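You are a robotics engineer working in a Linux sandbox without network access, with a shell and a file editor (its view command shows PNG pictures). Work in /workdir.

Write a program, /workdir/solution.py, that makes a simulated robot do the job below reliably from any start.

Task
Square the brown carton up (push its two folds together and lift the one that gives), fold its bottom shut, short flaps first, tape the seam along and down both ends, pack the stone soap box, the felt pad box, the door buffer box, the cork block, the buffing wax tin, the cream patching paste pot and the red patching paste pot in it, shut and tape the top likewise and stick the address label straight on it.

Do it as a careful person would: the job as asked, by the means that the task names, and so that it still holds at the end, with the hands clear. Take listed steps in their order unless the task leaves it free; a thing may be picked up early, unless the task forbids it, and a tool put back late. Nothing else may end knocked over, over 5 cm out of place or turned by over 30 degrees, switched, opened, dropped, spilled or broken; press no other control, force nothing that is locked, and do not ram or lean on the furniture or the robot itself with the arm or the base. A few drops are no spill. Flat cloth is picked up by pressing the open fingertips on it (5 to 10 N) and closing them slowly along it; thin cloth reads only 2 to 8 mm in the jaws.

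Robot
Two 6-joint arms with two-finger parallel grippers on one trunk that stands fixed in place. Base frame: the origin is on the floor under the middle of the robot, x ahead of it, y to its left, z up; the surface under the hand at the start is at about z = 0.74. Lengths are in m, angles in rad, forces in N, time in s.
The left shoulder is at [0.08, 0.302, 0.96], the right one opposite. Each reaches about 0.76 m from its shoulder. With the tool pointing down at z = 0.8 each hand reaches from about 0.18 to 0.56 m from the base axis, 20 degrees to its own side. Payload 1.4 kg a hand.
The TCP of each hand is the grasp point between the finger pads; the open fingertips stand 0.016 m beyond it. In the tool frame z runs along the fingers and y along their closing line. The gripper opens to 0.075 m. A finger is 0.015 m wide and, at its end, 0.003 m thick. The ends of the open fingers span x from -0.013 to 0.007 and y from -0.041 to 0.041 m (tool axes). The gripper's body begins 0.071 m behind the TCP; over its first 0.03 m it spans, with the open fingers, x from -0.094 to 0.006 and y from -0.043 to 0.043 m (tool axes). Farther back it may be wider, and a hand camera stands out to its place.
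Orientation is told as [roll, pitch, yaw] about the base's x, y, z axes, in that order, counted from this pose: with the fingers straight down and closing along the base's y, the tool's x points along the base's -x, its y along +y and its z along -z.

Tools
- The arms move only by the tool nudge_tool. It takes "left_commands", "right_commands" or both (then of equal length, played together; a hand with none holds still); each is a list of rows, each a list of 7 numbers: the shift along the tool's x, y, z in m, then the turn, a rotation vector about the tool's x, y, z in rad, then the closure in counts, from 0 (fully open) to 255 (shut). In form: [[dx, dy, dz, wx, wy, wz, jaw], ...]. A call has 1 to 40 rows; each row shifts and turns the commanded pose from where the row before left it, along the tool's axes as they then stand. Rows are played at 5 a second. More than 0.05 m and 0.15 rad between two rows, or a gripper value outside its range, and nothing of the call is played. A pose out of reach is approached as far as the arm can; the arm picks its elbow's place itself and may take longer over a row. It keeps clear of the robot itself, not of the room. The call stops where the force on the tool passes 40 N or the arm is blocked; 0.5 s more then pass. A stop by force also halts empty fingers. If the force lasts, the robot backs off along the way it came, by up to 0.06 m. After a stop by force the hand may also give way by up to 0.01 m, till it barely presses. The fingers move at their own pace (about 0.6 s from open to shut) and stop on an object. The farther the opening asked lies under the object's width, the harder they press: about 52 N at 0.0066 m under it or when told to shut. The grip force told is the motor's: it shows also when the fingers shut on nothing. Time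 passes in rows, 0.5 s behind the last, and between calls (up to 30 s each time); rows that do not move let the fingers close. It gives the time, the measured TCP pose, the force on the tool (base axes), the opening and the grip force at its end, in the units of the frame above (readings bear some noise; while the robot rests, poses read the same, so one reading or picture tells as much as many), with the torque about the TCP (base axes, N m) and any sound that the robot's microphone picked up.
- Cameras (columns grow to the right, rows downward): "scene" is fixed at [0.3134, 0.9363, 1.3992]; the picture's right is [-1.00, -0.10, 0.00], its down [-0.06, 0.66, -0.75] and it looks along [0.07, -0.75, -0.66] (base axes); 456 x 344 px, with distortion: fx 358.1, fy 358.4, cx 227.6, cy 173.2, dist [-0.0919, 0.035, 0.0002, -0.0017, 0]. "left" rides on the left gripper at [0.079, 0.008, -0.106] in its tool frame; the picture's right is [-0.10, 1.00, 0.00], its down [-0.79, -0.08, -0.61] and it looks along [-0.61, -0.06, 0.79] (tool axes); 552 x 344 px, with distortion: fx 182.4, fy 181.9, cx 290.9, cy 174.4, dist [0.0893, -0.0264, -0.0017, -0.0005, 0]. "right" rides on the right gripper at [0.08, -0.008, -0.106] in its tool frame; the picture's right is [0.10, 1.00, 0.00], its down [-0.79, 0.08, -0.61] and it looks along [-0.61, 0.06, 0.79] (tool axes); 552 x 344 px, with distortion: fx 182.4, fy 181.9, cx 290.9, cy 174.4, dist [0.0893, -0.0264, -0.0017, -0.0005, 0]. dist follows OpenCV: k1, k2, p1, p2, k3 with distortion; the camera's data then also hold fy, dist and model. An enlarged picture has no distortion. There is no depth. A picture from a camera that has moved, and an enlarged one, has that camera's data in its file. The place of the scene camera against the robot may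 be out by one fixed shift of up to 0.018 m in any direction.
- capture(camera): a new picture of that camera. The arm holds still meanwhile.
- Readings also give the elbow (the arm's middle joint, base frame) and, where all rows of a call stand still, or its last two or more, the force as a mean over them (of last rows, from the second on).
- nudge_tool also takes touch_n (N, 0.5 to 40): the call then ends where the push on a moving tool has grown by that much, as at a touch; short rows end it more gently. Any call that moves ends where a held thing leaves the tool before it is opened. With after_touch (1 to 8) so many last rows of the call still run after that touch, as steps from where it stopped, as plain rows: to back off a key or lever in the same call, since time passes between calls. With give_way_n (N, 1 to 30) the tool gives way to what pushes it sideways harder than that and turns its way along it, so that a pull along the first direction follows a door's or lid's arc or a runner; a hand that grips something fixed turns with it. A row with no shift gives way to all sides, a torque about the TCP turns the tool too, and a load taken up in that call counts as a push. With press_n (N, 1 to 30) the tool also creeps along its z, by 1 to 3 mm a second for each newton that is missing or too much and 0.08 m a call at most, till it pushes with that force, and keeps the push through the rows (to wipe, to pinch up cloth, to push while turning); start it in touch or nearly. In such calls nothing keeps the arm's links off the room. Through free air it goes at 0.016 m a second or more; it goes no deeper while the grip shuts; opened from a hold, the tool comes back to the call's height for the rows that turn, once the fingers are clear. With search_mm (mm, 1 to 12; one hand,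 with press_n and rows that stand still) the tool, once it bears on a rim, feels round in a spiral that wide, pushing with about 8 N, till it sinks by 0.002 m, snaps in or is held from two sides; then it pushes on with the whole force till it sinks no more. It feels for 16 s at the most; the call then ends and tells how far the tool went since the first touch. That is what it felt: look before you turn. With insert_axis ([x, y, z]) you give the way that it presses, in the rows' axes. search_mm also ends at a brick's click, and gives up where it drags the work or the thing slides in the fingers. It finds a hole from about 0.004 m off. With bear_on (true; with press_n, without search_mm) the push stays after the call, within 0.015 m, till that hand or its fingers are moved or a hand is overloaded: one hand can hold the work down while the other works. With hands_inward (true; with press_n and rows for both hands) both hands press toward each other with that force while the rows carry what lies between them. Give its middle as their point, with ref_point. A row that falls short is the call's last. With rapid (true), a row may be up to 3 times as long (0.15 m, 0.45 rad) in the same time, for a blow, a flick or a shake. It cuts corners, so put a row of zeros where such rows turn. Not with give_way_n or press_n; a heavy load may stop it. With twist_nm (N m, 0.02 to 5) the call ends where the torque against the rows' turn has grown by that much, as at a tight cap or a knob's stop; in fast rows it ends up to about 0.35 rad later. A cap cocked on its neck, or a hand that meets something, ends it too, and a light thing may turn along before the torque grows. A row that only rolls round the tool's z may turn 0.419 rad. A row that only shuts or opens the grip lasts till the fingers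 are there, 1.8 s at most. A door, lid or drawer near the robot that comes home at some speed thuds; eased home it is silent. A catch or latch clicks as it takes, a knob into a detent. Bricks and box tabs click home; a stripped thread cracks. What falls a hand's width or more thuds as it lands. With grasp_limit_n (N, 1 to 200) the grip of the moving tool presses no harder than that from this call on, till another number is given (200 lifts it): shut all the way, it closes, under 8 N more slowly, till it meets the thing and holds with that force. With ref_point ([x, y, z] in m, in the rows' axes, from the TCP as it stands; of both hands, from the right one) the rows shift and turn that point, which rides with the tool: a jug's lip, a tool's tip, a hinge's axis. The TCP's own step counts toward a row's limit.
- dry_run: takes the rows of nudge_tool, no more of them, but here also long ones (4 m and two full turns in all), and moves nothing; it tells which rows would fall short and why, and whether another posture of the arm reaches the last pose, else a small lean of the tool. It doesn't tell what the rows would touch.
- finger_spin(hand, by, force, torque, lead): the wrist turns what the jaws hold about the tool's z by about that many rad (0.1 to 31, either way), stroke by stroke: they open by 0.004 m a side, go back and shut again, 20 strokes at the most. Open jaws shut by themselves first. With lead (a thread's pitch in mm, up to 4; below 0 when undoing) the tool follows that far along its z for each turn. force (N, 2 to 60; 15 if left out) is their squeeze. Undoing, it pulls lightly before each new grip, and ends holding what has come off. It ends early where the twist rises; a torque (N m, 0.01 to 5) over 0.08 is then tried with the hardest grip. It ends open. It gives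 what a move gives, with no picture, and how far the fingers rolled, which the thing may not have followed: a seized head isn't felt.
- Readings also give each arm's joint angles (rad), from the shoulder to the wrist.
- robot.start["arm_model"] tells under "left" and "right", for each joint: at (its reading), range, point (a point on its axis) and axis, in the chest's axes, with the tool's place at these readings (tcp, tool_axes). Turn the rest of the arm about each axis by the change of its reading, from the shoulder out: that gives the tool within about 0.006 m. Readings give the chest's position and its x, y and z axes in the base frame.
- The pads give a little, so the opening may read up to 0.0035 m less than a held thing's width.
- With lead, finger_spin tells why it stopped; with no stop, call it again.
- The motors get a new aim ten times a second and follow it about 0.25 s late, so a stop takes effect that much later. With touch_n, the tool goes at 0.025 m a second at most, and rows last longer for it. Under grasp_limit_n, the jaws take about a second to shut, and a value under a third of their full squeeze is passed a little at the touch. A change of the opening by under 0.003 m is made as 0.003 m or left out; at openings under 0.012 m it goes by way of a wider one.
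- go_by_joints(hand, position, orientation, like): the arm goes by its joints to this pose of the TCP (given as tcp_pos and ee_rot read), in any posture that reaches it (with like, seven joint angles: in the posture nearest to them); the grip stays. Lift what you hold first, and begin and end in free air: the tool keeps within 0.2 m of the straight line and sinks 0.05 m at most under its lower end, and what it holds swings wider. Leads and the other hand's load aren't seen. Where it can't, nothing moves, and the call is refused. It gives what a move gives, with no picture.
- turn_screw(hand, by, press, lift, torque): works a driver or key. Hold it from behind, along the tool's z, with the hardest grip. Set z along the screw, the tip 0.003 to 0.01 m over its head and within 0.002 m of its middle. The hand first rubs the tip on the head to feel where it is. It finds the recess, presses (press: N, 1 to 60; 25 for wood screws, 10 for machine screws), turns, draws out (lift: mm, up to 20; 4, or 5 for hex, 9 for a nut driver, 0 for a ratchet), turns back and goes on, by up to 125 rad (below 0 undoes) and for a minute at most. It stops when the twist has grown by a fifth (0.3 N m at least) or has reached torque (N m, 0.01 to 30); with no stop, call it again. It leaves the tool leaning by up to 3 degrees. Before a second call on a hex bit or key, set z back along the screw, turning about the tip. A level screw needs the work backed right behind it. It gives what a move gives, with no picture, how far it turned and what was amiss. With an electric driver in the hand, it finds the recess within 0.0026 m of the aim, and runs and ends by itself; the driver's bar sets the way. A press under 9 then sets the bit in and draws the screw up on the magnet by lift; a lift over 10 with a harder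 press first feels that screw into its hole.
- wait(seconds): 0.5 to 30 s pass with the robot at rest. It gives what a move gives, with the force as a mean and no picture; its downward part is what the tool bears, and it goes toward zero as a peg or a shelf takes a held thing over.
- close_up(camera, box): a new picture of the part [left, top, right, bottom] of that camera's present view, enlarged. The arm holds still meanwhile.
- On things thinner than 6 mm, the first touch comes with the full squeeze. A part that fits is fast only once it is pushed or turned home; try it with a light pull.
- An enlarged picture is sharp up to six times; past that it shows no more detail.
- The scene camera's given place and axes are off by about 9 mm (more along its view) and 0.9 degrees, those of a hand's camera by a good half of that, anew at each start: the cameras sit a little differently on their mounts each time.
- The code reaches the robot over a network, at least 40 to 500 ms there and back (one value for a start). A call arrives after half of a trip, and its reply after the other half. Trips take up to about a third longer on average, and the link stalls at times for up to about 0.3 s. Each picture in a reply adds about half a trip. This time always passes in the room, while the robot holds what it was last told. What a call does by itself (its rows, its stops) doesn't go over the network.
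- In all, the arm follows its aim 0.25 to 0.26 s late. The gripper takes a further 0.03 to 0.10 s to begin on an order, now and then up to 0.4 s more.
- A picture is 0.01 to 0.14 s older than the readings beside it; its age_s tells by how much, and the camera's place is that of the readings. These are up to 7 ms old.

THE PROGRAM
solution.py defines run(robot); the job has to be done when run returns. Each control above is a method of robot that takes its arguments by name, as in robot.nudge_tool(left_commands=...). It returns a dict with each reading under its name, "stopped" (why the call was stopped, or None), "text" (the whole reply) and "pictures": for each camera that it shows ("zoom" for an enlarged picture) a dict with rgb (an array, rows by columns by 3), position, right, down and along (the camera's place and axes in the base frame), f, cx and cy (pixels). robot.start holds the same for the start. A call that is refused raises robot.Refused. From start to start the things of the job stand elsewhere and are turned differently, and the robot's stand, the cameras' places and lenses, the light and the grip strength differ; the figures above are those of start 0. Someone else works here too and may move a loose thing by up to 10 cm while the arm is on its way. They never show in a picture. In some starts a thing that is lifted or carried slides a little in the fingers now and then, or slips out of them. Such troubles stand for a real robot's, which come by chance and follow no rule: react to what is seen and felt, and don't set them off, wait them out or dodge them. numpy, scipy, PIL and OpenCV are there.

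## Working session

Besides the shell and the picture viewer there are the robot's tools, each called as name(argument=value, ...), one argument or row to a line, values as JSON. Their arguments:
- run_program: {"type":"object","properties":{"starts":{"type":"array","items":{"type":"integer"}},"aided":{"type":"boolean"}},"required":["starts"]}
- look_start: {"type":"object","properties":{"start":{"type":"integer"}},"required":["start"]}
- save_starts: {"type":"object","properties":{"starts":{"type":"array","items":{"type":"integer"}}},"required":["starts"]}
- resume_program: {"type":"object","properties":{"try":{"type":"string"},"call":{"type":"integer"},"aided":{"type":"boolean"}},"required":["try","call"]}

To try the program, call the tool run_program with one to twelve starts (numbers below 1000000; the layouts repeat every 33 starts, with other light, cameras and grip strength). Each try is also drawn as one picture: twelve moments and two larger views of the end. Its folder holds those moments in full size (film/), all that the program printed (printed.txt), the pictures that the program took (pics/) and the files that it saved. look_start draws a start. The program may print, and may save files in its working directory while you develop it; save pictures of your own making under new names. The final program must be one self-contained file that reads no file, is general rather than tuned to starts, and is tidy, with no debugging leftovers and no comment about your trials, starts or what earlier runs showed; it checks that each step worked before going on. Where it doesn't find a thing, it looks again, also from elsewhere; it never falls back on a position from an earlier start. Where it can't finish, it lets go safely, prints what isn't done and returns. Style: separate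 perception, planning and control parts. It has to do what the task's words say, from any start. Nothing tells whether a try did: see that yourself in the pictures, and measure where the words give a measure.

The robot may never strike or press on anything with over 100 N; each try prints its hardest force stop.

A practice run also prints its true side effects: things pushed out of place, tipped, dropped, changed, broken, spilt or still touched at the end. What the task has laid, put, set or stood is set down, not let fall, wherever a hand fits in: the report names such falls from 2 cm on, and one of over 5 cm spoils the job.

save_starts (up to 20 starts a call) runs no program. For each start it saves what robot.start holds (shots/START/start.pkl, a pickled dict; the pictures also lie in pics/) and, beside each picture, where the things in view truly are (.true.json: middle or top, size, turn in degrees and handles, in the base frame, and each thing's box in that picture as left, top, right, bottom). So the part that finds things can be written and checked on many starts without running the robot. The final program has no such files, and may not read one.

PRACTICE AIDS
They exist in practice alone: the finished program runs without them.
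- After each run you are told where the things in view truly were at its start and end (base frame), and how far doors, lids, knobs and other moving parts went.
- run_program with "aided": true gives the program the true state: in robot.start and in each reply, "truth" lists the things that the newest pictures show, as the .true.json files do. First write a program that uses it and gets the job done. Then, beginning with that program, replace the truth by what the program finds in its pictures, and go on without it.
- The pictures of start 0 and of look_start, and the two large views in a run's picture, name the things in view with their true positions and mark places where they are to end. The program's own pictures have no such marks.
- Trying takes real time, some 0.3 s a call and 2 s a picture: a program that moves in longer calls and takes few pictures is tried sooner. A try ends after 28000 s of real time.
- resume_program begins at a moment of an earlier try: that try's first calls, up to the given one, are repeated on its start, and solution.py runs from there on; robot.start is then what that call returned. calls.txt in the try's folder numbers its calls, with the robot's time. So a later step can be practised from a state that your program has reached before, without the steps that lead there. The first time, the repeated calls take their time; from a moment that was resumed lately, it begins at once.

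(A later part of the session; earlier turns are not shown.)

```bash
cd /workdir; cat src/60_job.py
```

```text
# ======================================================================================================================
# The job
# ======================================================================================================================

class Hands:
    """The single moves of the job. Each raises Stopped where the robot is halted."""

    def __init__(self, rig):
        self.rig = rig
        self.blocks = {}      # what stands on the bench
        self.held = {}        # by hand, balls that cover what it holds

    def travel(self, hand, pose, opening=None):
        """A path through free air to this pose, round the things on the bench."""
        path = self.rig.path(hand)
        hull = hand_hull(max(path.opening, opening or 0, self.rig.width(hand)))
        if hand in self.held:
            hull = np.vstack([hull, self.held[hand]])
        for via in clear_way(hand, path.pose, pose, hull, [TRUNK, *self.blocks.values()]):
            path.swing(via, opening=opening, push=ZERO)
        return path

    def go(self, opening=None, **poses):
        """Through free air to these poses, starting anew where the way is cut short."""
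        for tries_left in (2, 1, 0):
            try:
                return self.rig.play(*[self.travel(hand, pose, opening) for hand, pose in poses.items()])
            except Stopped as stop:
                if isinstance(stop, Dropped) or not tries_left:
                    raise

    def emptied(self, hand):
        self.held.pop(hand, None)
        self.rig.arms[hand].carried, self.rig.arms[hand].push_point = [], TIP

    def back_off(self):
        """After a stop: ease all pushes, let go of the carton, and draw the hands back from it."""
        rig = self.rig
        for hand in HANDS:
            path = rig.path(hand)
            pinching = hand not in self.held and path.opening < rig.width(hand) - 0.001
            path.hold(3, push=ZERO, opening=0.04 if pinching else None)
            if path.pose[0][2] < 1.0:
                path.line(within_reach(hand, shifted(backed(path.pose, 0.03), Z * 0.03)), step=0.012)
            try:
                rig.play(path, grasp_limit_n=FULL_GRIP)
            except Stopped:
                continue

    def drag_flat(self, start, end):
        rig = self.rig
        paths = []
        for hand in HANDS:
            way = drag_way(hand, start, end)
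            path = rig.path(hand).line(shifted(way[0], Z * 0.012)).line(way[0], rows=2).hold(2, push=-Z * 5)
            for pose in way[1:]:
                path.line(pose, rows=1 + int(norm(end.centre - start.centre) / 0.1))
            paths.append(path.hold().hold(push=ZERO).by(Z * 0.06))
        rig.play(*paths)

    def push_folds(self, flat, rise):
        """Push the folds together and lift the right one half way. Returns its poses by angle, or None if it didn't give."""
        rig = self.rig
        stop = with_point(flat.at(FLAT_HALF + 0.008, 0, BENCH), facing(flat.yaw, 0, -35), TIP + Y * 0.003)
        beside = shifted(fold_way(flat, -FOLD_HEIGHT)(2), -flat.left * 0.014)

        def span():
            return norm(rig.tip('left') - rig.tip('right'))

        rig.play(self.travel('left', shifted(stop, Z * 0.04), 0).line(stop, rows=4).hold(2, push=-Z * 3),
                 self.travel('right', shifted(beside, Z * 0.04), FOLD_OPENING).line(beside, rows=4).hold(2, push=-Z * 5))
        at_fold = fold_way(flat.moved(0.012), np.clip(rig.miss('right')[2], -0.006, 0.004) + 0.002 + rise)
        rig.play(rig.path('right').hold(push=ZERO).line(shifted(at_fold(2), -flat.left * 0.024), rows=2)
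                 .by(flat.left * 0.004, rows=2))
        rig.settle('right', tolerance=0.001)
        rig.play(rig.path('right').line(shifted(at_fold(2), flat.left * 0.014), rows=8))
        rig.play(rig.path('left').hold(3, push=-Z * 2 - flat.left * 7),
                 rig.path('right').line(at_fold(2), rows=3, push=flat.left * 7))
        flat_span, gave = span(), False
        if rig.miss('right') @ flat.left < 0.009:
            left, right = rig.path('left'), rig.path('right')
            for angle, squeeze in ((2, 14), (2, 21), (3, 28), (4, 30), (6, 30), (8, 28), (10, 24), (12, 20), (14, 17),
                                   (17, 14), (21, 11), (25, 9), (30, 8), (35, 7), (40, 7), (45, 7)):
                left.hold(push=-Z * 2 - flat.left * squeeze)
                right.through([at_fold(angle)], push=flat.left * squeeze - Z * np.interp(angle, [10, 40], [0, 2]))
            rig.play(left, right)
            gave = 0.014 < flat_span - span() < 0.04
        if gave:
            return at_fold
        rig.play(rig.path('left').hold(8, push=ZERO).by(flat.left * 0.01 + Z * 0.04),
                 rig.path('right').line(shifted(at_fold(4), -flat.left * 0.005), rows=8, push=ZERO).by(-flat.left * 0.02)
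                 .by(Z * 0.04))
        return None

    def raise_walls(self, flat, at_fold):
        """Go on from half way until the walls stand, and take the left hand away."""
        rig = self.rig
        left, right = rig.path('left'), rig.path('right')
        for angle in range(50, 95, 5):
            squeeze = np.interp(angle, [45, 60, 90], [6, 4, 2.5])
            left.hold(push=-Z * 2 - flat.left * squeeze)
            right.through([at_fold(angle)], push=flat.left * squeeze - Z * np.interp(angle, [40, 80], [2, 6]))
        rig.play(left, right)
        rig.play(rig.path('left').by(flat.left * 0.015 + Z * 0.01, rows=3, push=ZERO).by(flat.left * 0.06 + Z * 0.14))

    def set_walls(self, flat, at_fold, first):
        """Hold the walls past square until their creases have set."""
        rig = self.rig
        rig.play(rig.path('right').through([at_fold(angle) for angle in np.arange(first + 5, OVERBEND + 3, 4.8)], push=-Z * 4))
        rig.wait(15)
        right = rig.path('right').through([at_fold(angle) for angle in np.linspace(OVERBEND, 100, 8)], push=-Z * 2)
        rig.play(right.hold(2, push=ZERO).by(Z * 0.03 - flat.left * 0.02, step=0.012))

    def clamp(self, steps, grip, squeeze):
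        """Take the carton by its end walls between the fingertips of both hands, and move it through the steps."""
        rig = self.rig
        ways = clamp_ways(steps, grip)
        outward = {hand: steps[0][0].left * SIDE[hand] for hand in HANDS}
        self.go(0, **{hand: within_reach(hand, shifted(ways[hand][0], outward[hand] * 0.03 + Z * 0.05)) for hand in HANDS})
        rig.play(*[rig.path(hand).line(shifted(ways[hand][0], outward[hand] * 0.015)) for hand in HANDS])
        rig.settle(*HANDS)
        rig.play(*[rig.path(hand).line(ways[hand][0], rows=3).hold(4, push=-outward[hand] * squeeze) for hand in HANDS])
        paths = {hand: rig.path(hand) for hand in HANDS}
        for left, right in zip(ways['left'][1:], ways['right'][1:]):
            inward = unit(right[0] + right[1] @ TIP - left[0] - left[1] @ TIP) * squeeze
            paths['left'].through([left], push=inward)
            paths['right'].through([right], push=-inward)
        for hand, path in paths.items():
            path.hold(2).hold(3, push=ZERO).by(steps[-1][0].left * SIDE[hand] * 0.018, rows=3)
            path.line(within_reach(hand, shifted(path.pose, Z * 0.06 + steps[-1][0].left * SIDE[hand] * 0.007)))
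        rig.play(*paths.values())

    def fold_pair(self, carton, short, peak, seconds):
        """Both hands bend two opposite flaps together, so that their pushes cancel, and hold them to set the creases.

        The arms are much softer than the creases are even, so each push is adjusted to how far its flap has come."""
        rig = self.rig
        rests = [carton.angles[name] for name in (SHORT_FLAPS if short else LONG_FLAPS)]
        rest = min(rests) if peak > 0 else max(rests)
        sense, last = np.sign(peak - rest), abs(peak - rest)
        flaps = {hand: Flap(hand, carton.place, RIM[carton.end], short, rest, sense) for hand in HANDS}
        effort = {hand: 1.0 for hand in HANDS}

        def along(hand, turns, shares):
            path = rig.path(hand)
            for turn, share in zip(turns, shares):
                pose, push = flaps[hand].touch(turn)
                path.through([pose], push=push * share * effort[hand])
            return path

        first = {hand: shifted(flaps[hand].touch(0)[0], flaps[hand].outward * sense * 0.018) for hand in HANDS}
        self.go(0, **{hand: shifted(first[hand], Z * 0.045) for hand in HANDS})
        rig.play(*[rig.path(hand).line(first[hand]) for hand in HANDS])
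        rig.settle(*HANDS)
        rig.play(*[rig.path(hand).line(flaps[hand].touch(0)[0], rows=3) for hand in HANDS])
        aimed, target = 0, 20
        for _ in range(16):
            turns = np.linspace(aimed, target, int(abs(target - aimed) / 5) + 2)[1:]
            rig.play(*[along(hand, turns, np.ones(len(turns))) for hand in HANDS])
            aimed = target
            reached = {hand: flaps[hand].turn_at(rig.tip(hand), aimed) for hand in HANDS}
            behind = min(reached.values())
            if aimed == last and behind > last - (6 if peak > 120 else 10):
                break
            for hand in HANDS:
                effort[hand] = np.clip(effort[hand] + 0.012 * (aimed - reached[hand]), 0.5, 1.7)
            target = np.clip(behind + (15 if behind < 45 else 28), aimed, last)
        rig.wait(seconds)
        turns = np.linspace(aimed, aimed - (70 if peak > 120 else 45), 10)[1:]
        rig.play(*[along(hand, turns, np.linspace(0.6, 0, 9) ** 2).by(Z * 0.06) for hand in HANDS])

    def lift_good(self, grasp, place):
        """From just over it. Returns whether the good is in the hand."""
        rig = self.rig
        pose = grasp.taking(place)
        rig.play(rig.path('left').line(pose, step=0.012))
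        rig.settle('left', tolerance=0.003)
        rig.play(rig.path('left').hold(6, opening=0), grasp_limit_n=30)
        if abs(rig.width('left') - grasp.span) > 0.007:
            rig.play(rig.path('left').hold(3, opening=OPEN).line(hover(pose), step=0.012))
            return False
        self.held['left'], rig.arms['left'].carried = grasp.hull(), [(Z * GOOD_WEIGHT, TIP)]
        rig.play(rig.path('left').line(hover(hover(pose)), rows=5))
        return True

    def set_down(self, grasp, pose):
        rig = self.rig
        self.go(left=hover(pose))
        rig.settle('left')
        rig.arms['left'].carried = []
        rig.play(rig.path('left').line(shifted(pose, -Z * 0.001), step=0.008).hold(2).hold(3, opening=min(OPEN, grasp.span + 0.02))
                 .line(hover(pose), step=0.015))
        self.emptied('left')

    def put_in(self, grasp, carton):
        rig = self.rig
        way = SLOTS[grasp.good].way(carton, grasp)
        self.go(left=way[0])
        rig.play(rig.path('left').line(way[1], step=0.02))
        rig.settle('left')
        rig.arms['left'].carried = []
        path = rig.path('left')
        for pose in way[2:]:
            path.line(pose, step=0.01, turn=0.06)
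        rig.play(path.hold(2))
        path = rig.path('left').hold(3, opening=grasp.span + 0.009).line(backed(way[-1], 0.02), rows=3)
        for pose in way[-3::-1]:
            path.line(pose, step=0.02)
        rig.play(path)
        self.emptied('left')

    def lift_gun(self, gun, to_work):
        """From over it. Returns whether the gun is in the hand."""
        rig = self.rig
        pose = handle_pose(gun, to_work)
        rig.play(rig.path('right').line(shifted(pose, Z * 0.045)))
        rig.settle('right')
        rig.play(rig.path('right').line(pose, step=0.015).hold(3, opening=0), grasp_limit_n=FULL_GRIP)
        if abs(rig.width('right') - 0.022) > 0.005:
            rig.play(rig.path('right').hold(3, opening=GUN_OPENING).by(Z * 0.09))
            return False
        self.held['right'], rig.arms['right'].carried = gun_hull(to_work), [(Z * GUN_WEIGHT, on_gun(-0.01, 0, to_work))]
        rig.play(rig.path('right').by(Z * 0.04, rows=5))
        return True

    def lay_gun(self, gun, to_work):
        rig = self.rig
        pose = handle_pose(gun, to_work)
        self.go(right=shifted(pose, Z * 0.04))
        rig.settle('right', tolerance=0.003)
        rig.play(rig.path('right').line(pose, step=0.008))
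        self.emptied('right')
        rig.play(rig.path('right').hold(3).hold(3, opening=GUN_OPENING).by(Z * 0.09))

    def run_tape(self, carton, top):
        """With the gun in hand: up the right wall, along the seam and down the left wall.

        The tape only sticks where the roller bears on it, so the left hand holds the flaps down and the carton still."""
        rig = self.rig
        end = HALF_LENGTH + CARD / 2 + ROLLER
        rig.arms['right'].push_point = on_gun(*ROLLER_AT)

        def roll(*stations):
            """Through stations (along, height over the top, tilt, push along, push down). Returns where the roller is."""
            path = rig.path('right')
            for along, height, tilt, push, down in stations:
                path.line(roller_pose(carton, along, top + height, tilt), step=0.008, turn=0.06,
                          push=carton.left * push - Z * down)
            rig.play(path)
            position, axes = rig.pose('right')
            roller = position + axes @ on_gun(*ROLLER_AT)
            return (roller - carton.centre) @ carton.left, roller[2] - top

        self.go(right=roller_pose(carton, -0.2, top + 0.035, 5))
        rig.play(self.travel('left', seam_pose(carton, 0.07, top + 0.07), 0.05),
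                 self.travel('right', roller_pose(carton, -end - 0.03, top - TAIL, 0)))
        rig.settle(*HANDS)
        rig.play(rig.path('left').line(seam_pose(carton, 0.07, top + 0.04)).line(seam_pose(carton, 0.07, top), rows=8, push=-Z * 14))
        wall, _ = roll((-end, -TAIL, 0, 0, 0), (-end, -TAIL, 0, 3, 0), (-end, -TAIL, 0, 6, 0))
        wall, _ = roll((wall, -0.014, 0, 6, 0), (wall, -0.008, 0, 3, 0), (wall, -0.004, 0, 0.5, 0))
        _, level = roll((wall, 0.014, 0, 0, 0), (wall + 0.02, 0.015, 0, 0, 0), (wall + 0.02, ROLLER, 0, 0, 4),
                        (wall + 0.022, ROLLER, 0, 0.5, 8))
        _, level = roll((wall + 0.05, level, 0, 1, 9), (-0.03, level, 0, 1, 10))
        steady = steady_pose(carton, top)
        rig.play(rig.path('left').hold(3, push=ZERO).line(backed(rig.arms['left'].goal, 0.04), opening=0)
                 .swing(shifted(steady, Z * 0.04)).line(steady, rows=4).hold(5, push=-Z * 20))
        wall += 2 * end
        _, level = roll((0.03, level, -18, 0.5, 9), (wall - 0.035, level, FAR_TILT, 0.5, 8))
        roll((wall - 0.016, level, FAR_TILT, 0, 6.5))
        roll((wall - 0.016, level, FAR_TILT, 0, 2), (wall - 0.016, level, FAR_TILT, 0, 0), (wall, level - 0.002, FAR_TILT, 0, 0),
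             (wall + 0.002, level - 0.02, FAR_TILT, 0, 1))
        wall, _ = roll((wall, level - 0.02, FAR_TILT, -3, 1), (wall, level - 0.02, FAR_TILT, -6, 1))
        roll((wall, level - ROLLER - TAIL, FAR_TILT, -6, 1))
        roll((wall, level - ROLLER - TAIL, FAR_TILT, -2, 0), (wall + 0.01, level - ROLLER - TAIL, FAR_TILT, 0, 0))
        rig.play(rig.path('right').line(roller_pose(carton, wall + 0.01, top + 0.05, -15), step=0.015)
                 .line(roller_pose(carton, 0, top + 0.08, 0)))
        rig.play(rig.path('left').hold(3, push=ZERO).by(Z * 0.03).line(backed(shifted(steady, Z * 0.03), 0.06)),
                 rig.path('right').line(roller_pose(carton, -0.15, top + 0.09, 5)))

    def peel_label(self, way):
        rig = self.rig
        rig.play(rig.path('right').line(way[1], step=0.01))
        rig.settle('right')
        rig.play(rig.path('right').hold(6, opening=0), grasp_limit_n=20)
        self.held['right'] = np.array([[0, 0, 0.06, 0.04], [0, 0, 0.1, 0.04]])
        rig.play(rig.path('right').line(way[2], rows=6).line(way[3], rows=8).line(way[4], rows=8))

    def lay_label(self, carton, way):
        """The right hand lays the label down; the left one presses it on, holds it while the right lets go, and rubs it."""
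        rig = self.rig

        def pressing(path, along):
            return path.line(rub_pose(carton, along, 0.008, 20), rows=2).line(rub_pose(carton, along, 0, 20), rows=2).hold(3, push=-Z * 8)

        def dab(path, *alongs):
            for along in alongs:
                pressing(path, along).hold(2, push=ZERO).by(Z * 0.008, rows=2)
            return path

        rig.play(self.travel('right', way[0]), self.travel('left', rub_pose(carton, 0.11, 0.08, 20), LABEL_OPENING))
        rig.settle(*HANDS)
        rig.play(rig.path('right').line(way[1], rows=5).through(way[2:]))
        rig.play(pressing(dab(rig.path('left').line(rub_pose(carton, 0.045, 0.012, 20)), 0.045, 0.022, 0), 0.02))
        rig.play(rig.path('right').hold(3, opening=0.014).by(Z * 0.005, rows=2).by(Z * 0.004 - carton.left * 0.04, rows=8)
                 .by((Z - carton.left) * 0.05), grasp_limit_n=FULL_GRIP)
        self.emptied('right')
        path = dab(rig.path('left').hold(2, push=ZERO).by(Z * 0.008, rows=2), -0.012, -0.03, -0.048)
        path.line(rub_pose(carton, -0.052, 0.008, 55)).by(-Z * 0.008, rows=2).hold(2, push=-Z * 7)
        rig.play(path.line(rub_pose(carton, 0.052, 0, 55), step=0.005).hold(2, push=ZERO).by(Z * 0.06))
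```

```bash
cd /workdir; cat src/70_flow.py; cat dev/dbg.py
```

```text
class Job:
    """The steps of the job. Each looks at what it has done, and tries again where that falls short."""

    def __init__(self, robot):
        self.rig = Rig(robot)
        self.hands = Hands(self.rig)
        self.places = {}                                  # of the goods on the bench, the flat carton, the gun and the label
        self.eyes = self.bench = self.stations = self.carton = self.gun_home = self.gun_spot = None

    def note(self, thing, place):
        """Remember where a thing is; with None, that it isn't on the bench."""
        self.places.pop(thing, None)
        self.hands.blocks.pop(thing, None)
        if place:
            self.places[thing], self.hands.blocks[thing] = place, block_of(thing, place)

    def blocks_but(self, *things):
        return [block for thing, block in self.hands.blocks.items() if thing not in things]

    def attempt(self, move, *arguments):
        """Make a move whose result is looked at anyway, backing off if it is halted."""
        try:
            return move(*arguments)
        except Stopped:
            return self.hands.back_off()

    # Looking ----------------------------------------------------------------------------------------------------------

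    def survey(self):
        rig = self.rig
        calibration = Calibration(rig.arms)
        for poses in [[(pose[:3], facing(0, *pose[3:])) for pose in pair] for pair in SURVEY] + [REST.values()]:
            self.hands.go(**dict(zip(HANDS, poses)))
            for hand in HANDS:
                calibration.add(rig.look(hand))
                if sum(mark[0] == hand for mark in calibration.marks) < 4:
                    calibration.add_fingers(rig.look(hand, FINGER_BOX))
        if calibration.solve() > 0.0015:
            raise Trouble("the hand cameras' pictures of the bench don't agree")
        for hand in HANDS:
            rig.arms[hand].goal = rig.pose(hand)
        self.eyes = Eyes(rig, calibration.views)
        self.take_stock([self.eyes.sight_of(view) for view in calibration.views])

    def take_stock(self, sights):
        self.bench, board = find_bench(sights).place, find_board(sights)
        if board.edges > 0.4:
            self.hands.blocks['board'] = Board(board.place)
        self.stations = Stations(self.bench, self.hands.blocks['board'].front if board.edges > 0.4 else np.inf)
        for thing, place in find_things(FIGURES, sights, []).items():
            self.note(thing, place)
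        for thing in FIGURES:
            if thing not in self.places:
                self.search(thing)

    def search(self, thing):
        """Look for a thing where it last was, from several sides, and then all over the bench."""
        hand = 'right' if thing in ('gun', 'label') else 'left'
        poses = view_poses(hand, self.places[thing].centre, 0.38, 25) if thing in self.places else []
        for x, y in ((0.42, 0.42), (0.66, 0.45), (0.66, 0.12), (0.42, 0.08), (0.5, -0.15)):
            poses.append(view_poses(hand, np.array([x, y * SIDE[hand], BENCH]), 0.38, 25)[0])
        self.hands.go(**{other: ASIDE[other] for other in HANDS if other != hand})
        known, sights = [place for other, place in self.places.items() if other != thing], []
        for pose in poses:
            self.hands.go(**{hand: pose})
            sights.append(self.eyes.look(hand))
            found = find_things([thing], sights, known)
            if found:
                return self.note(thing, found[thing])
        raise Trouble(f"the {thing} can't be found")

    def still_there(self, thing, *hands, reach=0.02):
        """Look at a thing from where these hands are. Returns whether it is as it was, and else finds it anew."""
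        figure, old = FIGURES[thing], self.places[thing]
        found = fit(figure.shape, [self.eyes.look(hand) for hand in hands], old, reach, min(figure.swing, 15))
        if found.sure:
            self.note(thing, found.place)
            return found.place.near(old, 0.008, 8)
        self.search(thing)
        return False

    def see_carton(self, *expected, **unknown):
        """Find the carton in the best fitting of the expected states; unknown gives ranges for some of its angles."""
        self.note('flat', None)
        blocks = {('carton', i): carton.block() for i, carton in enumerate(expected)}
        self.hands.blocks.pop('carton', None)
        self.hands.blocks.update(blocks)
        middle = expected[0].place.at(z=(BENCH + expected[0].block().top) / 2)
        for poses, radius in zip(LOOKOUTS, (0.22, 0.33, 0.33)):
            self.hands.go(0, **poses)
            sights = [self.eyes.look(hand, middle, radius) for hand in HANDS]
            for reach, swing in ((0.035, 14), (0.13, 45)):
                carton, found = max((fit_carton(carton, sights, reach, swing, unknown) for carton in expected),
                                    key=lambda pair: pair[1].score)
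                if found.edges > 0.45:
                    for name in blocks:
                        del self.hands.blocks[name]
                    self.carton, self.hands.blocks['carton'] = carton, carton.block()
                    return
        raise Trouble("the carton can't be made out")

    # The goods and the gun --------------------------------------------------------------------------------------------

    def move_good(self, good, to_pack, keep_clear=()):
        """Pack a good, or set it down where it is handier and off these blocks.

        Returns False if there is no way to do that now; else the good's place, or its being gone, tells how it went."""
        blocks, spot = self.blocks_but(good), None
        grasp = find_grasp(good, self.places[good], blocks, to_pack)
        if grasp and not to_pack:
            spot = find_spot(grasp, self.stations.spots, blocks, list(keep_clear), True)
            spot = spot or keep_clear and find_spot(grasp, self.stations.spots, blocks, list(keep_clear), False)
        if not grasp or not (to_pack or spot):
            return False
        self.hands.go(grasp.opening, left=hover(grasp.taking(self.places[good])))
        self.rig.settle('left')
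        try:
            if self.still_there(good, 'left') and self.hands.lift_good(grasp, self.places[good]):
                self.note(good, None)
                if to_pack:
                    self.hands.put_in(grasp, self.carton.place)
                else:
                    self.hands.set_down(grasp, spot[1])
                    self.note(good, spot[0])
        except Dropped:
            self.hands.emptied('left')
            self.note(good, Place(self.rig.tip('left'), 0))
            self.search(good)
        return True

    def take_gun(self, to_work):
        for _ in range(4):
            self.hands.go(GUN_OPENING, right=shifted(handle_pose(self.places['gun'], to_work), Z * 0.09))
            if self.still_there('gun', 'right') and self.hands.lift_gun(self.places['gun'], to_work):
                gun = self.places['gun']
                self.note('gun', None)
                return gun
        raise Trouble("the tape gun can't be taken up")

    def lay_gun(self, place, to_work):
        self.hands.lay_gun(place, to_work)
        self.note('gun', place)

    def make_room(self):
        """Lay the gun aside so that it can be taken up for work, and clear the middle of the bench of goods."""
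        self.gun_spot = find_gun_spot(self.bench, self.blocks_but('gun'))
        if self.gun_spot is None:
            raise Trouble('there is no room to turn the tape gun')
        self.gun_home = self.take_gun(False)
        self.lay_gun(self.gun_spot, False)
        self.hands.go(right=ASIDE['right'])
        zones = [self.stations.room] + [block_of('flat', self.places['flat'].toward(self.stations.flat, part)) for part in (0.3, 0.65)]
        for _ in range(14):
            in_the_way = [good for good in GOODS
                          if min(zone.level_distances(good.outline(self.places[good], BENCH)).min() for zone in zones) < 0.003]
            if not in_the_way:
                return
            if not any(self.move_good(good, False, zones) for good in in_the_way):
                break
        raise Trouble("the goods can't be cleared out of the carton's way")

    # The carton -------------------------------------------------------------------------------------------------------

    def bring_flat(self):
        """Slide the flat carton to where both hands reach its folds."""
        end = self.stations.flat
        for _ in range(6):
            self.hands.go(0, **REST)
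            self.still_there('flat', *HANDS, reach=0.05)
            start = self.places['flat']
            if start.near(end, 0.022, 6):
                return start
            self.hands.go(0, **{hand: within_reach(hand, shifted(drag_way(hand, start, end)[0], Z * 0.1)) for hand in HANDS})
            self.attempt(self.hands.drag_flat, start, end)
            self.note('flat', end)
        raise Trouble("the flat carton can't be brought within reach")

    def square_up(self):
        hands = self.hands
        for rise in (0, 0.002, -0.002, 0.001, -0.0035, -0.001, 0.0035):
            flat = self.bring_flat()
            at_fold = self.attempt(hands.push_folds, flat, rise)
            if at_fold:
                break
        else:
            raise Trouble('neither fold gives')
        hands.raise_walls(flat, at_fold)
        hands.set_walls(flat, at_fold, 90)
        lying = Carton(flat.moved(FLAT_WALL + 0.012), 'bottom', True)
        for _ in range(3):
            self.see_carton(lying, shear=(-30, 15))
            lying = self.carton
            shear = lying.angles['shear']
            if shear > -6:
                return
            flat = lying.place.moved(-FLAT_WALL - HALF_WIDTH * tand(shear))
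            at_fold = fold_way(flat, 0)
            hands.go(FOLD_OPENING, left=ASIDE['left'], right=shifted(at_fold(90 + shear), Z * 0.03 - flat.left * 0.02))
            self.rig.play(self.rig.path('right').line(at_fold(90 + shear), step=0.01).hold(2, push=-Z * 4))
            hands.set_walls(flat, at_fold, 90 + shear)
        raise Trouble("the carton doesn't stay square")

    def roll(self, after):
        """A quarter turn away from the robot."""
        for _ in range(3):
            edge, grip = ROLLS[self.carton.end, self.carton.lying]
            steps = roll_steps(self.carton.place.moved(0, edge), after.place.moved(0, after.near_edge()), grip)
            self.attempt(self.hands.clamp, steps, grip, self.carton.bears())
            self.see_carton(after, self.carton, shear=(-20, 10))
            if self.carton.lying == after.lying:
                return
        raise Trouble("the carton can't be turned over")

    def stand_up(self):
        self.roll(Carton(self.stations.fold, 'bottom', False))

    def turn_over(self):
        self.roll(Carton(self.stations.lying, 'top', True))
        self.roll(Carton(self.stations.pack, 'top', False))

    def slide_to(self, place, distance=0.015, degrees=6):
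        for _ in range(4):
            carton = self.carton
            if carton.place.near(place, distance, degrees):
                return
            self.attempt(self.hands.clamp, slide_steps(carton.place, place), (0, RIM[carton.end] - BENCH - 0.045), carton.bears())
            self.see_carton(carton.changed(place), carton)
        raise Trouble("the carton can't be slid into place")

    def fold(self, flaps, peak, seconds, rest, enough):
        """Bend two flaps to a peak, from which they spring back to about rest, until both stay past enough."""
        for _ in range(3):
            self.attempt(self.hands.fold_pair, self.carton, flaps == SHORT_FLAPS, peak, seconds)
            self.see_carton(self.carton.changed(**dict.fromkeys(flaps, rest)),
                            **dict.fromkeys(flaps, (min(rest - 25, 0), max(rest + 25, 0))))
            if all(self.carton.angles[name] / enough > 1 for name in flaps):
                return
        raise Trouble("the flaps don't stay where they are bent")

    def fold_shut(self):
        self.slide_to(self.stations.fold if self.carton.end == 'bottom' else self.stations.pack, 0.03, 9)
        self.fold(SHORT_FLAPS, 151, 20, 90, 78)
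        self.slide_to(self.stations.tape)
        self.fold(LONG_FLAPS, 92, 4, 52, 35)

    def tape(self):
        for _ in range(2):
            carton = self.carton
            self.hands.go(left=ASIDE['left'])
            spot = self.take_gun(True)
            self.attempt(self.hands.run_tape, carton.place, RIM[carton.end] + CARD / 2)
            self.lay_gun(spot, True)
            self.see_carton(carton.changed(far=90, near=90), **dict.fromkeys(LONG_FLAPS, (30, 92)))
            if self.taped():
                return
            self.slide_to(self.stations.tape)
        raise Trouble("the tape doesn't lie along the seam and down both ends")

    def taped(self):
        carton = self.carton
        place, top = carton.place, RIM[carton.end]
        self.hands.go(right=end_view(place, top))
        covers = tape_cover(carton, [self.eyes.look(hand, place.at(0.05 * SIDE[hand], 0, top - 0.02), 0.16) for hand in HANDS])
        return min(covers) > 0.7 and min(carton.angles[name] for name in LONG_FLAPS) > 78

    def pack(self):
        self.slide_to(self.stations.pack)
        self.fold(SHORT_FLAPS, -90, 6, -50, -30)
        for _ in range(30):
            left = [good for good in GOODS if good in self.places]
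            if not left:
                return
            ready = [good for good in left if SLOTS[good].on not in left]
            if not any(self.move_good(good, True) or self.move_good(good, False) for good in ready):
                break
            if any(good not in self.places for good in left):
                self.see_carton(self.carton)
                self.slide_to(self.stations.pack, 0.03, 9)
        raise Trouble('some goods are out of reach: ' + ', '.join(str(good) for good in GOODS if good in self.places))

    def put_gun_back(self):
        self.slide_to(label_plan(self.places['label'], self.stations.labels)[0])
        self.take_gun(False)
        self.lay_gun(self.gun_home, False)

    def stick_label(self):
        for _ in range(4):
            self.slide_to(label_plan(self.places['label'], self.stations.labels)[0])
            carton, tilt, skew = label_plan(self.places['label'], [self.carton.place])
            self.hands.go(LABEL_OPENING, right=view_poses('right', self.places['label'].at(z=FEEDER_TOP), 0.2, 30)[0])
            if not self.still_there('label', 'right'):
                continue
            way = peel_way(self.places['label'], tilt, skew)
            self.hands.go(right=way[0])
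            self.rig.settle('right')
            self.eyes.look('right')
            self.hands.peel_label(way)
            self.eyes.look('right')
            self.hands.lay_label(carton, lay_way(carton, skew))
            self.see_carton(self.carton)
            return
        raise Trouble("the label can't be taken")

    def let_go(self):
        """Set down what a hand holds, and take both hands clear."""
        self.hands.back_off()
        self.hands.go(**ASIDE)


def run(robot):
    job = Job(robot)
    steps = [('find the things', job.survey), ('make room', job.make_room), ('square the carton up', job.square_up),
             ('stand it up', job.stand_up), ('fold its bottom shut', job.fold_shut), ('tape the bottom', job.tape),
             ('turn it over', job.turn_over), ('pack it', job.pack), ('fold its top shut', job.fold_shut),
             ('tape the top', job.tape), ('put the tape gun back', job.put_gun_back), ('stick the label on', job.stick_label)]
    for i, (_, step) in enumerate(steps):
        try:
            step()
        except (Trouble, robot.Refused) as trouble:
            print(f'Stopped: {trouble}. Not done: ' + ', '.join(what for what, _ in steps[i:]) + '.')
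            break
    job.let_go()
import time,pickle,os,sys,json,traceback
import job
from job import *
np.set_printoptions(precision=4,suppress=True,linewidth=200)
_log=[None]
def log(*a):
    if _log[0] is None: _log[0]=open('log.txt','a')
    print(*a,file=_log[0],flush=True)
class D: sounds=True;n=0;T={};all=[];tag='';keep=True;verbose=False;split=0;strict=True;fix=(.009,.001,1.2)
_call=Rig.call;_look=Rig.look;_play=Rig.play
def note(r):
    for t in r.get('truth',[]):
        t=dict(t)
        for k in ('centre','top'):
            if k in t: t[k]=(about_z(rad(D.fix[2]))@t[k]+[D.fix[0],D.fix[1],0]).round(4).tolist()
        if 'yaw' in t: t['yaw']+=D.fix[2]
        D.T[t['name'].replace('brown carton ','')]=dict(t,n=D.n)
    if 'truth' in r: D.all=r['truth']
def call(s,tool,**k):
    r=_call(s,tool,**k);D.n+=1;note(r)
    for l in r.get('text','').split('\n'):
        if l and ':' not in l[:45] and 'joints allow' not in l and tool not in('capture','close_up'): log(f'    #{D.n} NOTE',l)
    if r.get('heard') and D.sounds: log(f'    #{D.n} heard',r['heard'])
    return r
def look(s,camera,box=None):
    v=_look(s,camera,box)
    if D.keep:
        os.makedirs('v',exist_ok=True);nm=f"v/{D.n:03d}_{camera[0]}{'z' if box is not None else ''}_{sys._getframe(2).f_code.co_name[:8]}"
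        cv2.imwrite(nm+'.png',v.rgb[...,::-1]);pickle.dump((v,D.all),open(nm+'.pkl','wb'));v.name=nm
    return v
def caller():
    fr=sys._getframe(2)
    while fr.f_code.co_name in('go','attempt','<listcomp>','settle'): fr=fr.f_back
    return fr
def play(s,*paths,**k):
    fr=caller();tag=fr.f_code.co_name
    for p in paths:
        m=min(reach_margin(p.hand,r[0]) for r in p.rows)
        if m<0: log('  !! margin',tag,fr.f_lineno,p.hand,round(m,2),[np.degrees(solve_arm(p.hand,r[0])[0]).round() for r in p.rows if reach_margin(p.hand,r[0])==m][0])
    n=max(len(p.rows) for p in paths)
    if D.split and n>2*D.split and tag in D.verbose and sys._getframe(1).f_code.co_name!='go':
        import copy
        for i in range(0,n,D.split):
            qs=[copy.copy(p) for p in paths]
            for q in qs: q.rows=q.rows[i:i+D.split] or q.rows[-1:]
            _play(s,*qs,**k);D.each(s,f' .{i+D.split}',[p.hand for p in paths])
        return
    try: _play(s,*paths,**k)
    except Stopped as e:
        log(f'  STOP #{D.n} {tag}:{fr.f_lineno}',str(e)[:150]);show(s,'   ',[p.hand for p in paths]);raise
    if tag=='push_folds':
        L=fr.f_locals
        if 'at_fold' not in L: D.pf=['z%.1f'%(s.miss('right')[2]*1e3)]
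        elif s.arms['right'].push.any(): D.pf.append('%s s%.0f'%((s.miss('right')*1e3).round().astype(int),L['span']()*1e3))
    if tag=='roll' and 'top' in fr.f_locals:
        L=fr.f_locals;p,R=s.pose('right');q=p+R@on_gun(*ROLLER_AT)-L['carton'].centre
        tag='roll %.0f %.0f %.0f'%(q@L['carton'].left*1e3,q@L['carton'].far*1e3,(q[2]+BENCH-L['top'])*1e3)
    if D.verbose is True or D.verbose and tag.split()[0] in D.verbose: show(s,tag,[p.hand for p in paths],True)
D.each=lambda *a:show(*a)
Rig.call=call;Rig.look=look;Rig.play=play
def state():
    o=[]
    for k,t in D.T.items():
        if t['n']>=D.n and 'now' in t and abs(t['now'])>2.5 and 'wall' not in k and not('bottom' in k and abs(t['now']-90)<1): o.append(f"{''.join(w[0] for w in k.split())}={t['now']:.0f}")
    if any(k.endswith('wall') and t['n']>=D.n for k,t in D.T.items()) and abs(shear())>3: o.append(f'W={90-shear():.1f}')
    t=D.T.get('brown carton')
    if t and t['n']>=D.n: o.append(f"|{[round(x*1000) for x in t['centre']]} y{t['yaw']:.0f} t{t['tilt']}")
    return ' '.join(sorted(o))
def show(g,tag='',hands=HANDS,st=True):
    o=f"#{D.n} t={g.reply['clock']:.0f} {tag}"
    for h in hands:
        p,R=g.pose(h)
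        o+=f" {h[0].upper()}{(p*1000).round().astype(int).tolist()} e{(g.miss(h)*1000).round().astype(int).tolist()} F{np.round(g.reply[h+'_wrist_force']).astype(int).tolist()} w{g.width(h)*1000:.0f}"
    log((o+(' '+state() if st else '')).replace(', ',','))
def ckpt(obj,name):
    g=obj if isinstance(obj,Rig) else obj.rig
    rb,rp=g.robot,g.reply;g.robot=None;g.reply={k:v for k,v in rp.items() if k!='pictures'}
    pickle.dump((obj,D.n,D.T,D.all,D.fix),open(f'ck_{name}.pkl','wb'));g.robot,g.reply=rb,rp
    log('CKPT',name,'call',D.n,'t',rp['clock'])
def restore(robot,path):
    obj,D.n,D.T,D.all,D.fix=pickle.load(open('/workdir/runs/'+path,'rb'))
    (obj if isinstance(obj,Rig) else obj.rig).robot=robot
    return obj
def shear():
    ws=[(v['n'],v['now'] if 'back' not in k else 180-v['now']) for k,v in D.T.items() if k.endswith('wall')]
    return 90-max(ws)[1]
def t_flat():
    t=D.T['brown carton'];return Place(t['centre'],t['yaw']+90)
def t_lying():
    t=D.T['brown carton'];p=Place(t['centre'],wrap(t['yaw']+90,180));return Place(p.at(-0.0765*sind(shear())),p.yaw)
def t_stand():
    t=D.T['brown carton'];sh=shear();a=wrap(t['yaw']+90,180);fr=np.array(t['centre']);i=np.array(D.T['inside']['top'])
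    s=np.sign((i-fr)@heading(a));return Place(fr+s*0.0765*heading(a-sh),a-sh/2)
def t_gun():
    t=D.T['red tape gun'];p=Place(t['centre'],t['yaw']);return Place(p.at(0.008,0.033),p.yaw)
def zoom(g,point,half,cam='scene'):
    v=g.lenses[cam] if cam=='scene' else g.look(cam)
    u=v.project(np.array(point,float));r=half*v.lens[0,0]/norm(point-v.position);H,W=v.rgb.shape[:2]
    return g.look(cam,[max(0,u[0]-r*1.3),max(0,u[1]-r),min(W,u[0]+r*1.3),min(H,u[1]+r)])
def edge(c,d): return Place(c.at(0,d),c.yaw)
def t_up():
    t=D.T['brown carton'];a=t['yaw']+90
    return Place(np.array(t['centre'])-.0765*heading(a-shear()*0),a)
def fmt(p): return '(%.0f,%.0f,%.1f)'%(p.centre[0]*1e3,p.centre[1]*1e3,p.yaw)
def tplace(t): return Place(about_z(rad(D.fix[2]))@t['centre']+[D.fix[0],D.fix[1],0],t['yaw']+D.fix[2]+90*(t['size'][0]<t['size'][1]))
def t_inside(c):
    o=[]
    for t in D.all:
        if any(w in t['name'] for w in('box','pot','tin','cork')):
            p=about_z(rad(D.fix[2]))@t['centre']+[D.fix[0],D.fix[1],0]-c.centre
            if norm(p[:2])<.13: o.append('%s(%.0f,%.0f,%.0f y%.0f t%d)'%(t['name'][:4],p@c.left*1e3,p@c.far*1e3,(p[2]-t['size'][2]/2)*1e3,wrap(t['yaw']+D.fix[2]-c.yaw-90*(t['size'][0]>=t['size'][1]),180),t['tilt']))
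    return ' '.join(o)
def align(j):
    "rigid shift from truth to the robot's frame, from the goods as found"
    a,b=[],[]
    for g in GOODS[:5]:
        if g.name in D.T: a.append(D.T[g.name]['centre']);b.append(j.places[g].centre)
    if 'red tape gun' in D.T: a.append(t_gun().centre);b.append(j.places['gun'].centre)
    if len(a)<3: return
    a,b=np.array(a)[:,:2],np.array(b)[:,:2];ca,cb=a.mean(0),b.mean(0);H=(a-ca).T@(b-cb);th=np.arctan2(H[0,1]-H[1,0],H[0,0]+H[1,1])
    R=about_z(th)[:2,:2];sh=cb-R@ca;D.fix=(*sh,np.degrees(th));D.T={}
    log('fix',np.round(D.fix,4),'res',(np.linalg.norm(a@R.T+sh-b,axis=1)*1e3).round())
def wrapm(cls,name,before=None,after=None):
    f=getattr(cls,name)
    def w(s,*a,**k):
        if before: before(s,*a,**k)
        r=f(s,*a,**k)
        if after: after(s,r,*a,**k)
        return r
    w.__name__=name;setattr(cls,name,w)
def t_carton(c):
    try:
        t=D.T['brown carton']
        if t['n']<D.n-1: return '?'
        if c.lying: p=Place(t['centre'],c.place.yaw+wrap(t['yaw']+90-c.place.yaw,180));q=p.centre-c.place.centre
        else:
            a=c.place.yaw+wrap(t['yaw']+90-c.place.yaw,180);q=np.array(t['centre'])-c.place.centre;s=np.sign(q@c.place.far);p=Place(t['centre'],a);q=q-s*.0765*p.far
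        return 'err(%.0f,%.0f,%.1f)'%(q@c.place.left*1e3,q@c.place.far*1e3,p.yaw-c.place.yaw)
    except Exception as e: return repr(e)
_fc=job.fit_carton
def fc(carton,sights,*a):
    c,f=_fc(carton,sights,*a);D.fits.append(f'{f.score:.2f}/e{f.edges:.2f}/v{f.in_view:.2f}')
    if D.keep and hasattr(sights[0].view,'name'): pickle.dump((carton,a,c,[x.view.name for x in sights],[x.bench_tone for x in sights],D.T,D.fix),open(f'v/fit_{D.n:03d}_{len(D.fits)}.pk','wb'))
    return c,f
D.fits=[];job.fit_carton=fc
def after_see(j,r,*a,**k):
    c=j.carton
    log(f"#{D.n} t={j.rig.reply['clock']:.0f} see<{sys._getframe(2).f_code.co_name}",c.end,'lying'*c.lying,fmt(c.place),' '.join(f'{k[0]}{v:.0f}' for k,v in c.angles.items() if v),*D.fits,t_carton(c),state());D.fits=[]
wrapm(Job,'see_carton',None,after_see)
_fit=job.fit
def dfit(*a):
    f=_fit(*a)
    if sys._getframe(1).f_code.co_name=='still_there':
        L=sys._getframe(1).f_locals;log(f"#{D.n} still {str(L['thing'])[:9]} {f.score:.2f}/v{f.in_view:.2f}",fmt(f.place),'d%.0f,%.0f'%(norm(f.place.centre-L['old'].centre)*1e3,f.place.yaw-L['old'].yaw))
    return f
job.fit=dfit
_tc=job.tape_cover
def tc(c,s):
    r=_tc(c,s);log(f'#{D.n} cover',np.round(r,2))
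    if D.keep: pickle.dump((c,[x.view.name for x in s],[x.bench_tone for x in s]),open(f'v/cover_{D.n:03d}.pk','wb'))
    return r
job.tape_cover=tc
wrapm(Job,'search',lambda j,t:log(f'#{D.n} SEARCH',t),lambda j,r,t:log(f'#{D.n}  found',fmt(j.places[t])))
wrapm(Hands,'back_off',lambda h:log(f'#{D.n} back_off'))
wrapm(Hands,'push_folds',None,lambda h,r,f,rise:log(f'#{D.n} push_folds',rise,bool(r),*D.pf,state()))
wrapm(Hands,'lift_good',None,lambda h,r,g,p:log(f'#{D.n} lift',g.good.name[:9],r,'w%.0f'%(h.rig.width('left')*1e3),'turn%d p%d r%d a%d s%d'%(g.turn,g.pitch,g.roll,g.askew,g.shift*1e3)))
wrapm(Hands,'lift_gun',None,lambda h,r,*a:log(f'#{D.n} lift gun',r,'w%.0f'%(h.rig.width('right')*1e3)))
STEPS='survey make_room square_up stand_up fold_shut tape turn_over pack fold_shut tape put_gun_back stick_label'.split()
def steps(robot,first=0,last=99,ck=None):
    "run steps first..last of the job with a checkpoint after each"
    if ck: j=restore(robot,ck)
    else: D.fix=(0,0,0);note(robot.start);j=Job(robot)
    for i,nm in list(enumerate(STEPS))[first:last+1]:
        keep=D.keep;D.keep=keep and i>0
        try: getattr(j,nm)()
        except Exception as e:
            log('FAILED',i,nm,repr(e),''.join(traceback.format_tb(e.__traceback__)[-3:])[-500:] if not isinstance(e,Trouble) else '',*D.fits);D.fits=[];j.rig.look('scene');return j
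        D.keep=keep
        if i==0: align(j);log(*[str(t)[:5]+fmt(p) for t,p in j.places.items()],'bench',fmt(j.bench))
        if nm=='pack': log(t_inside(j.carton.place))
        ckpt(j,f'{i:02d}')
    return j
```

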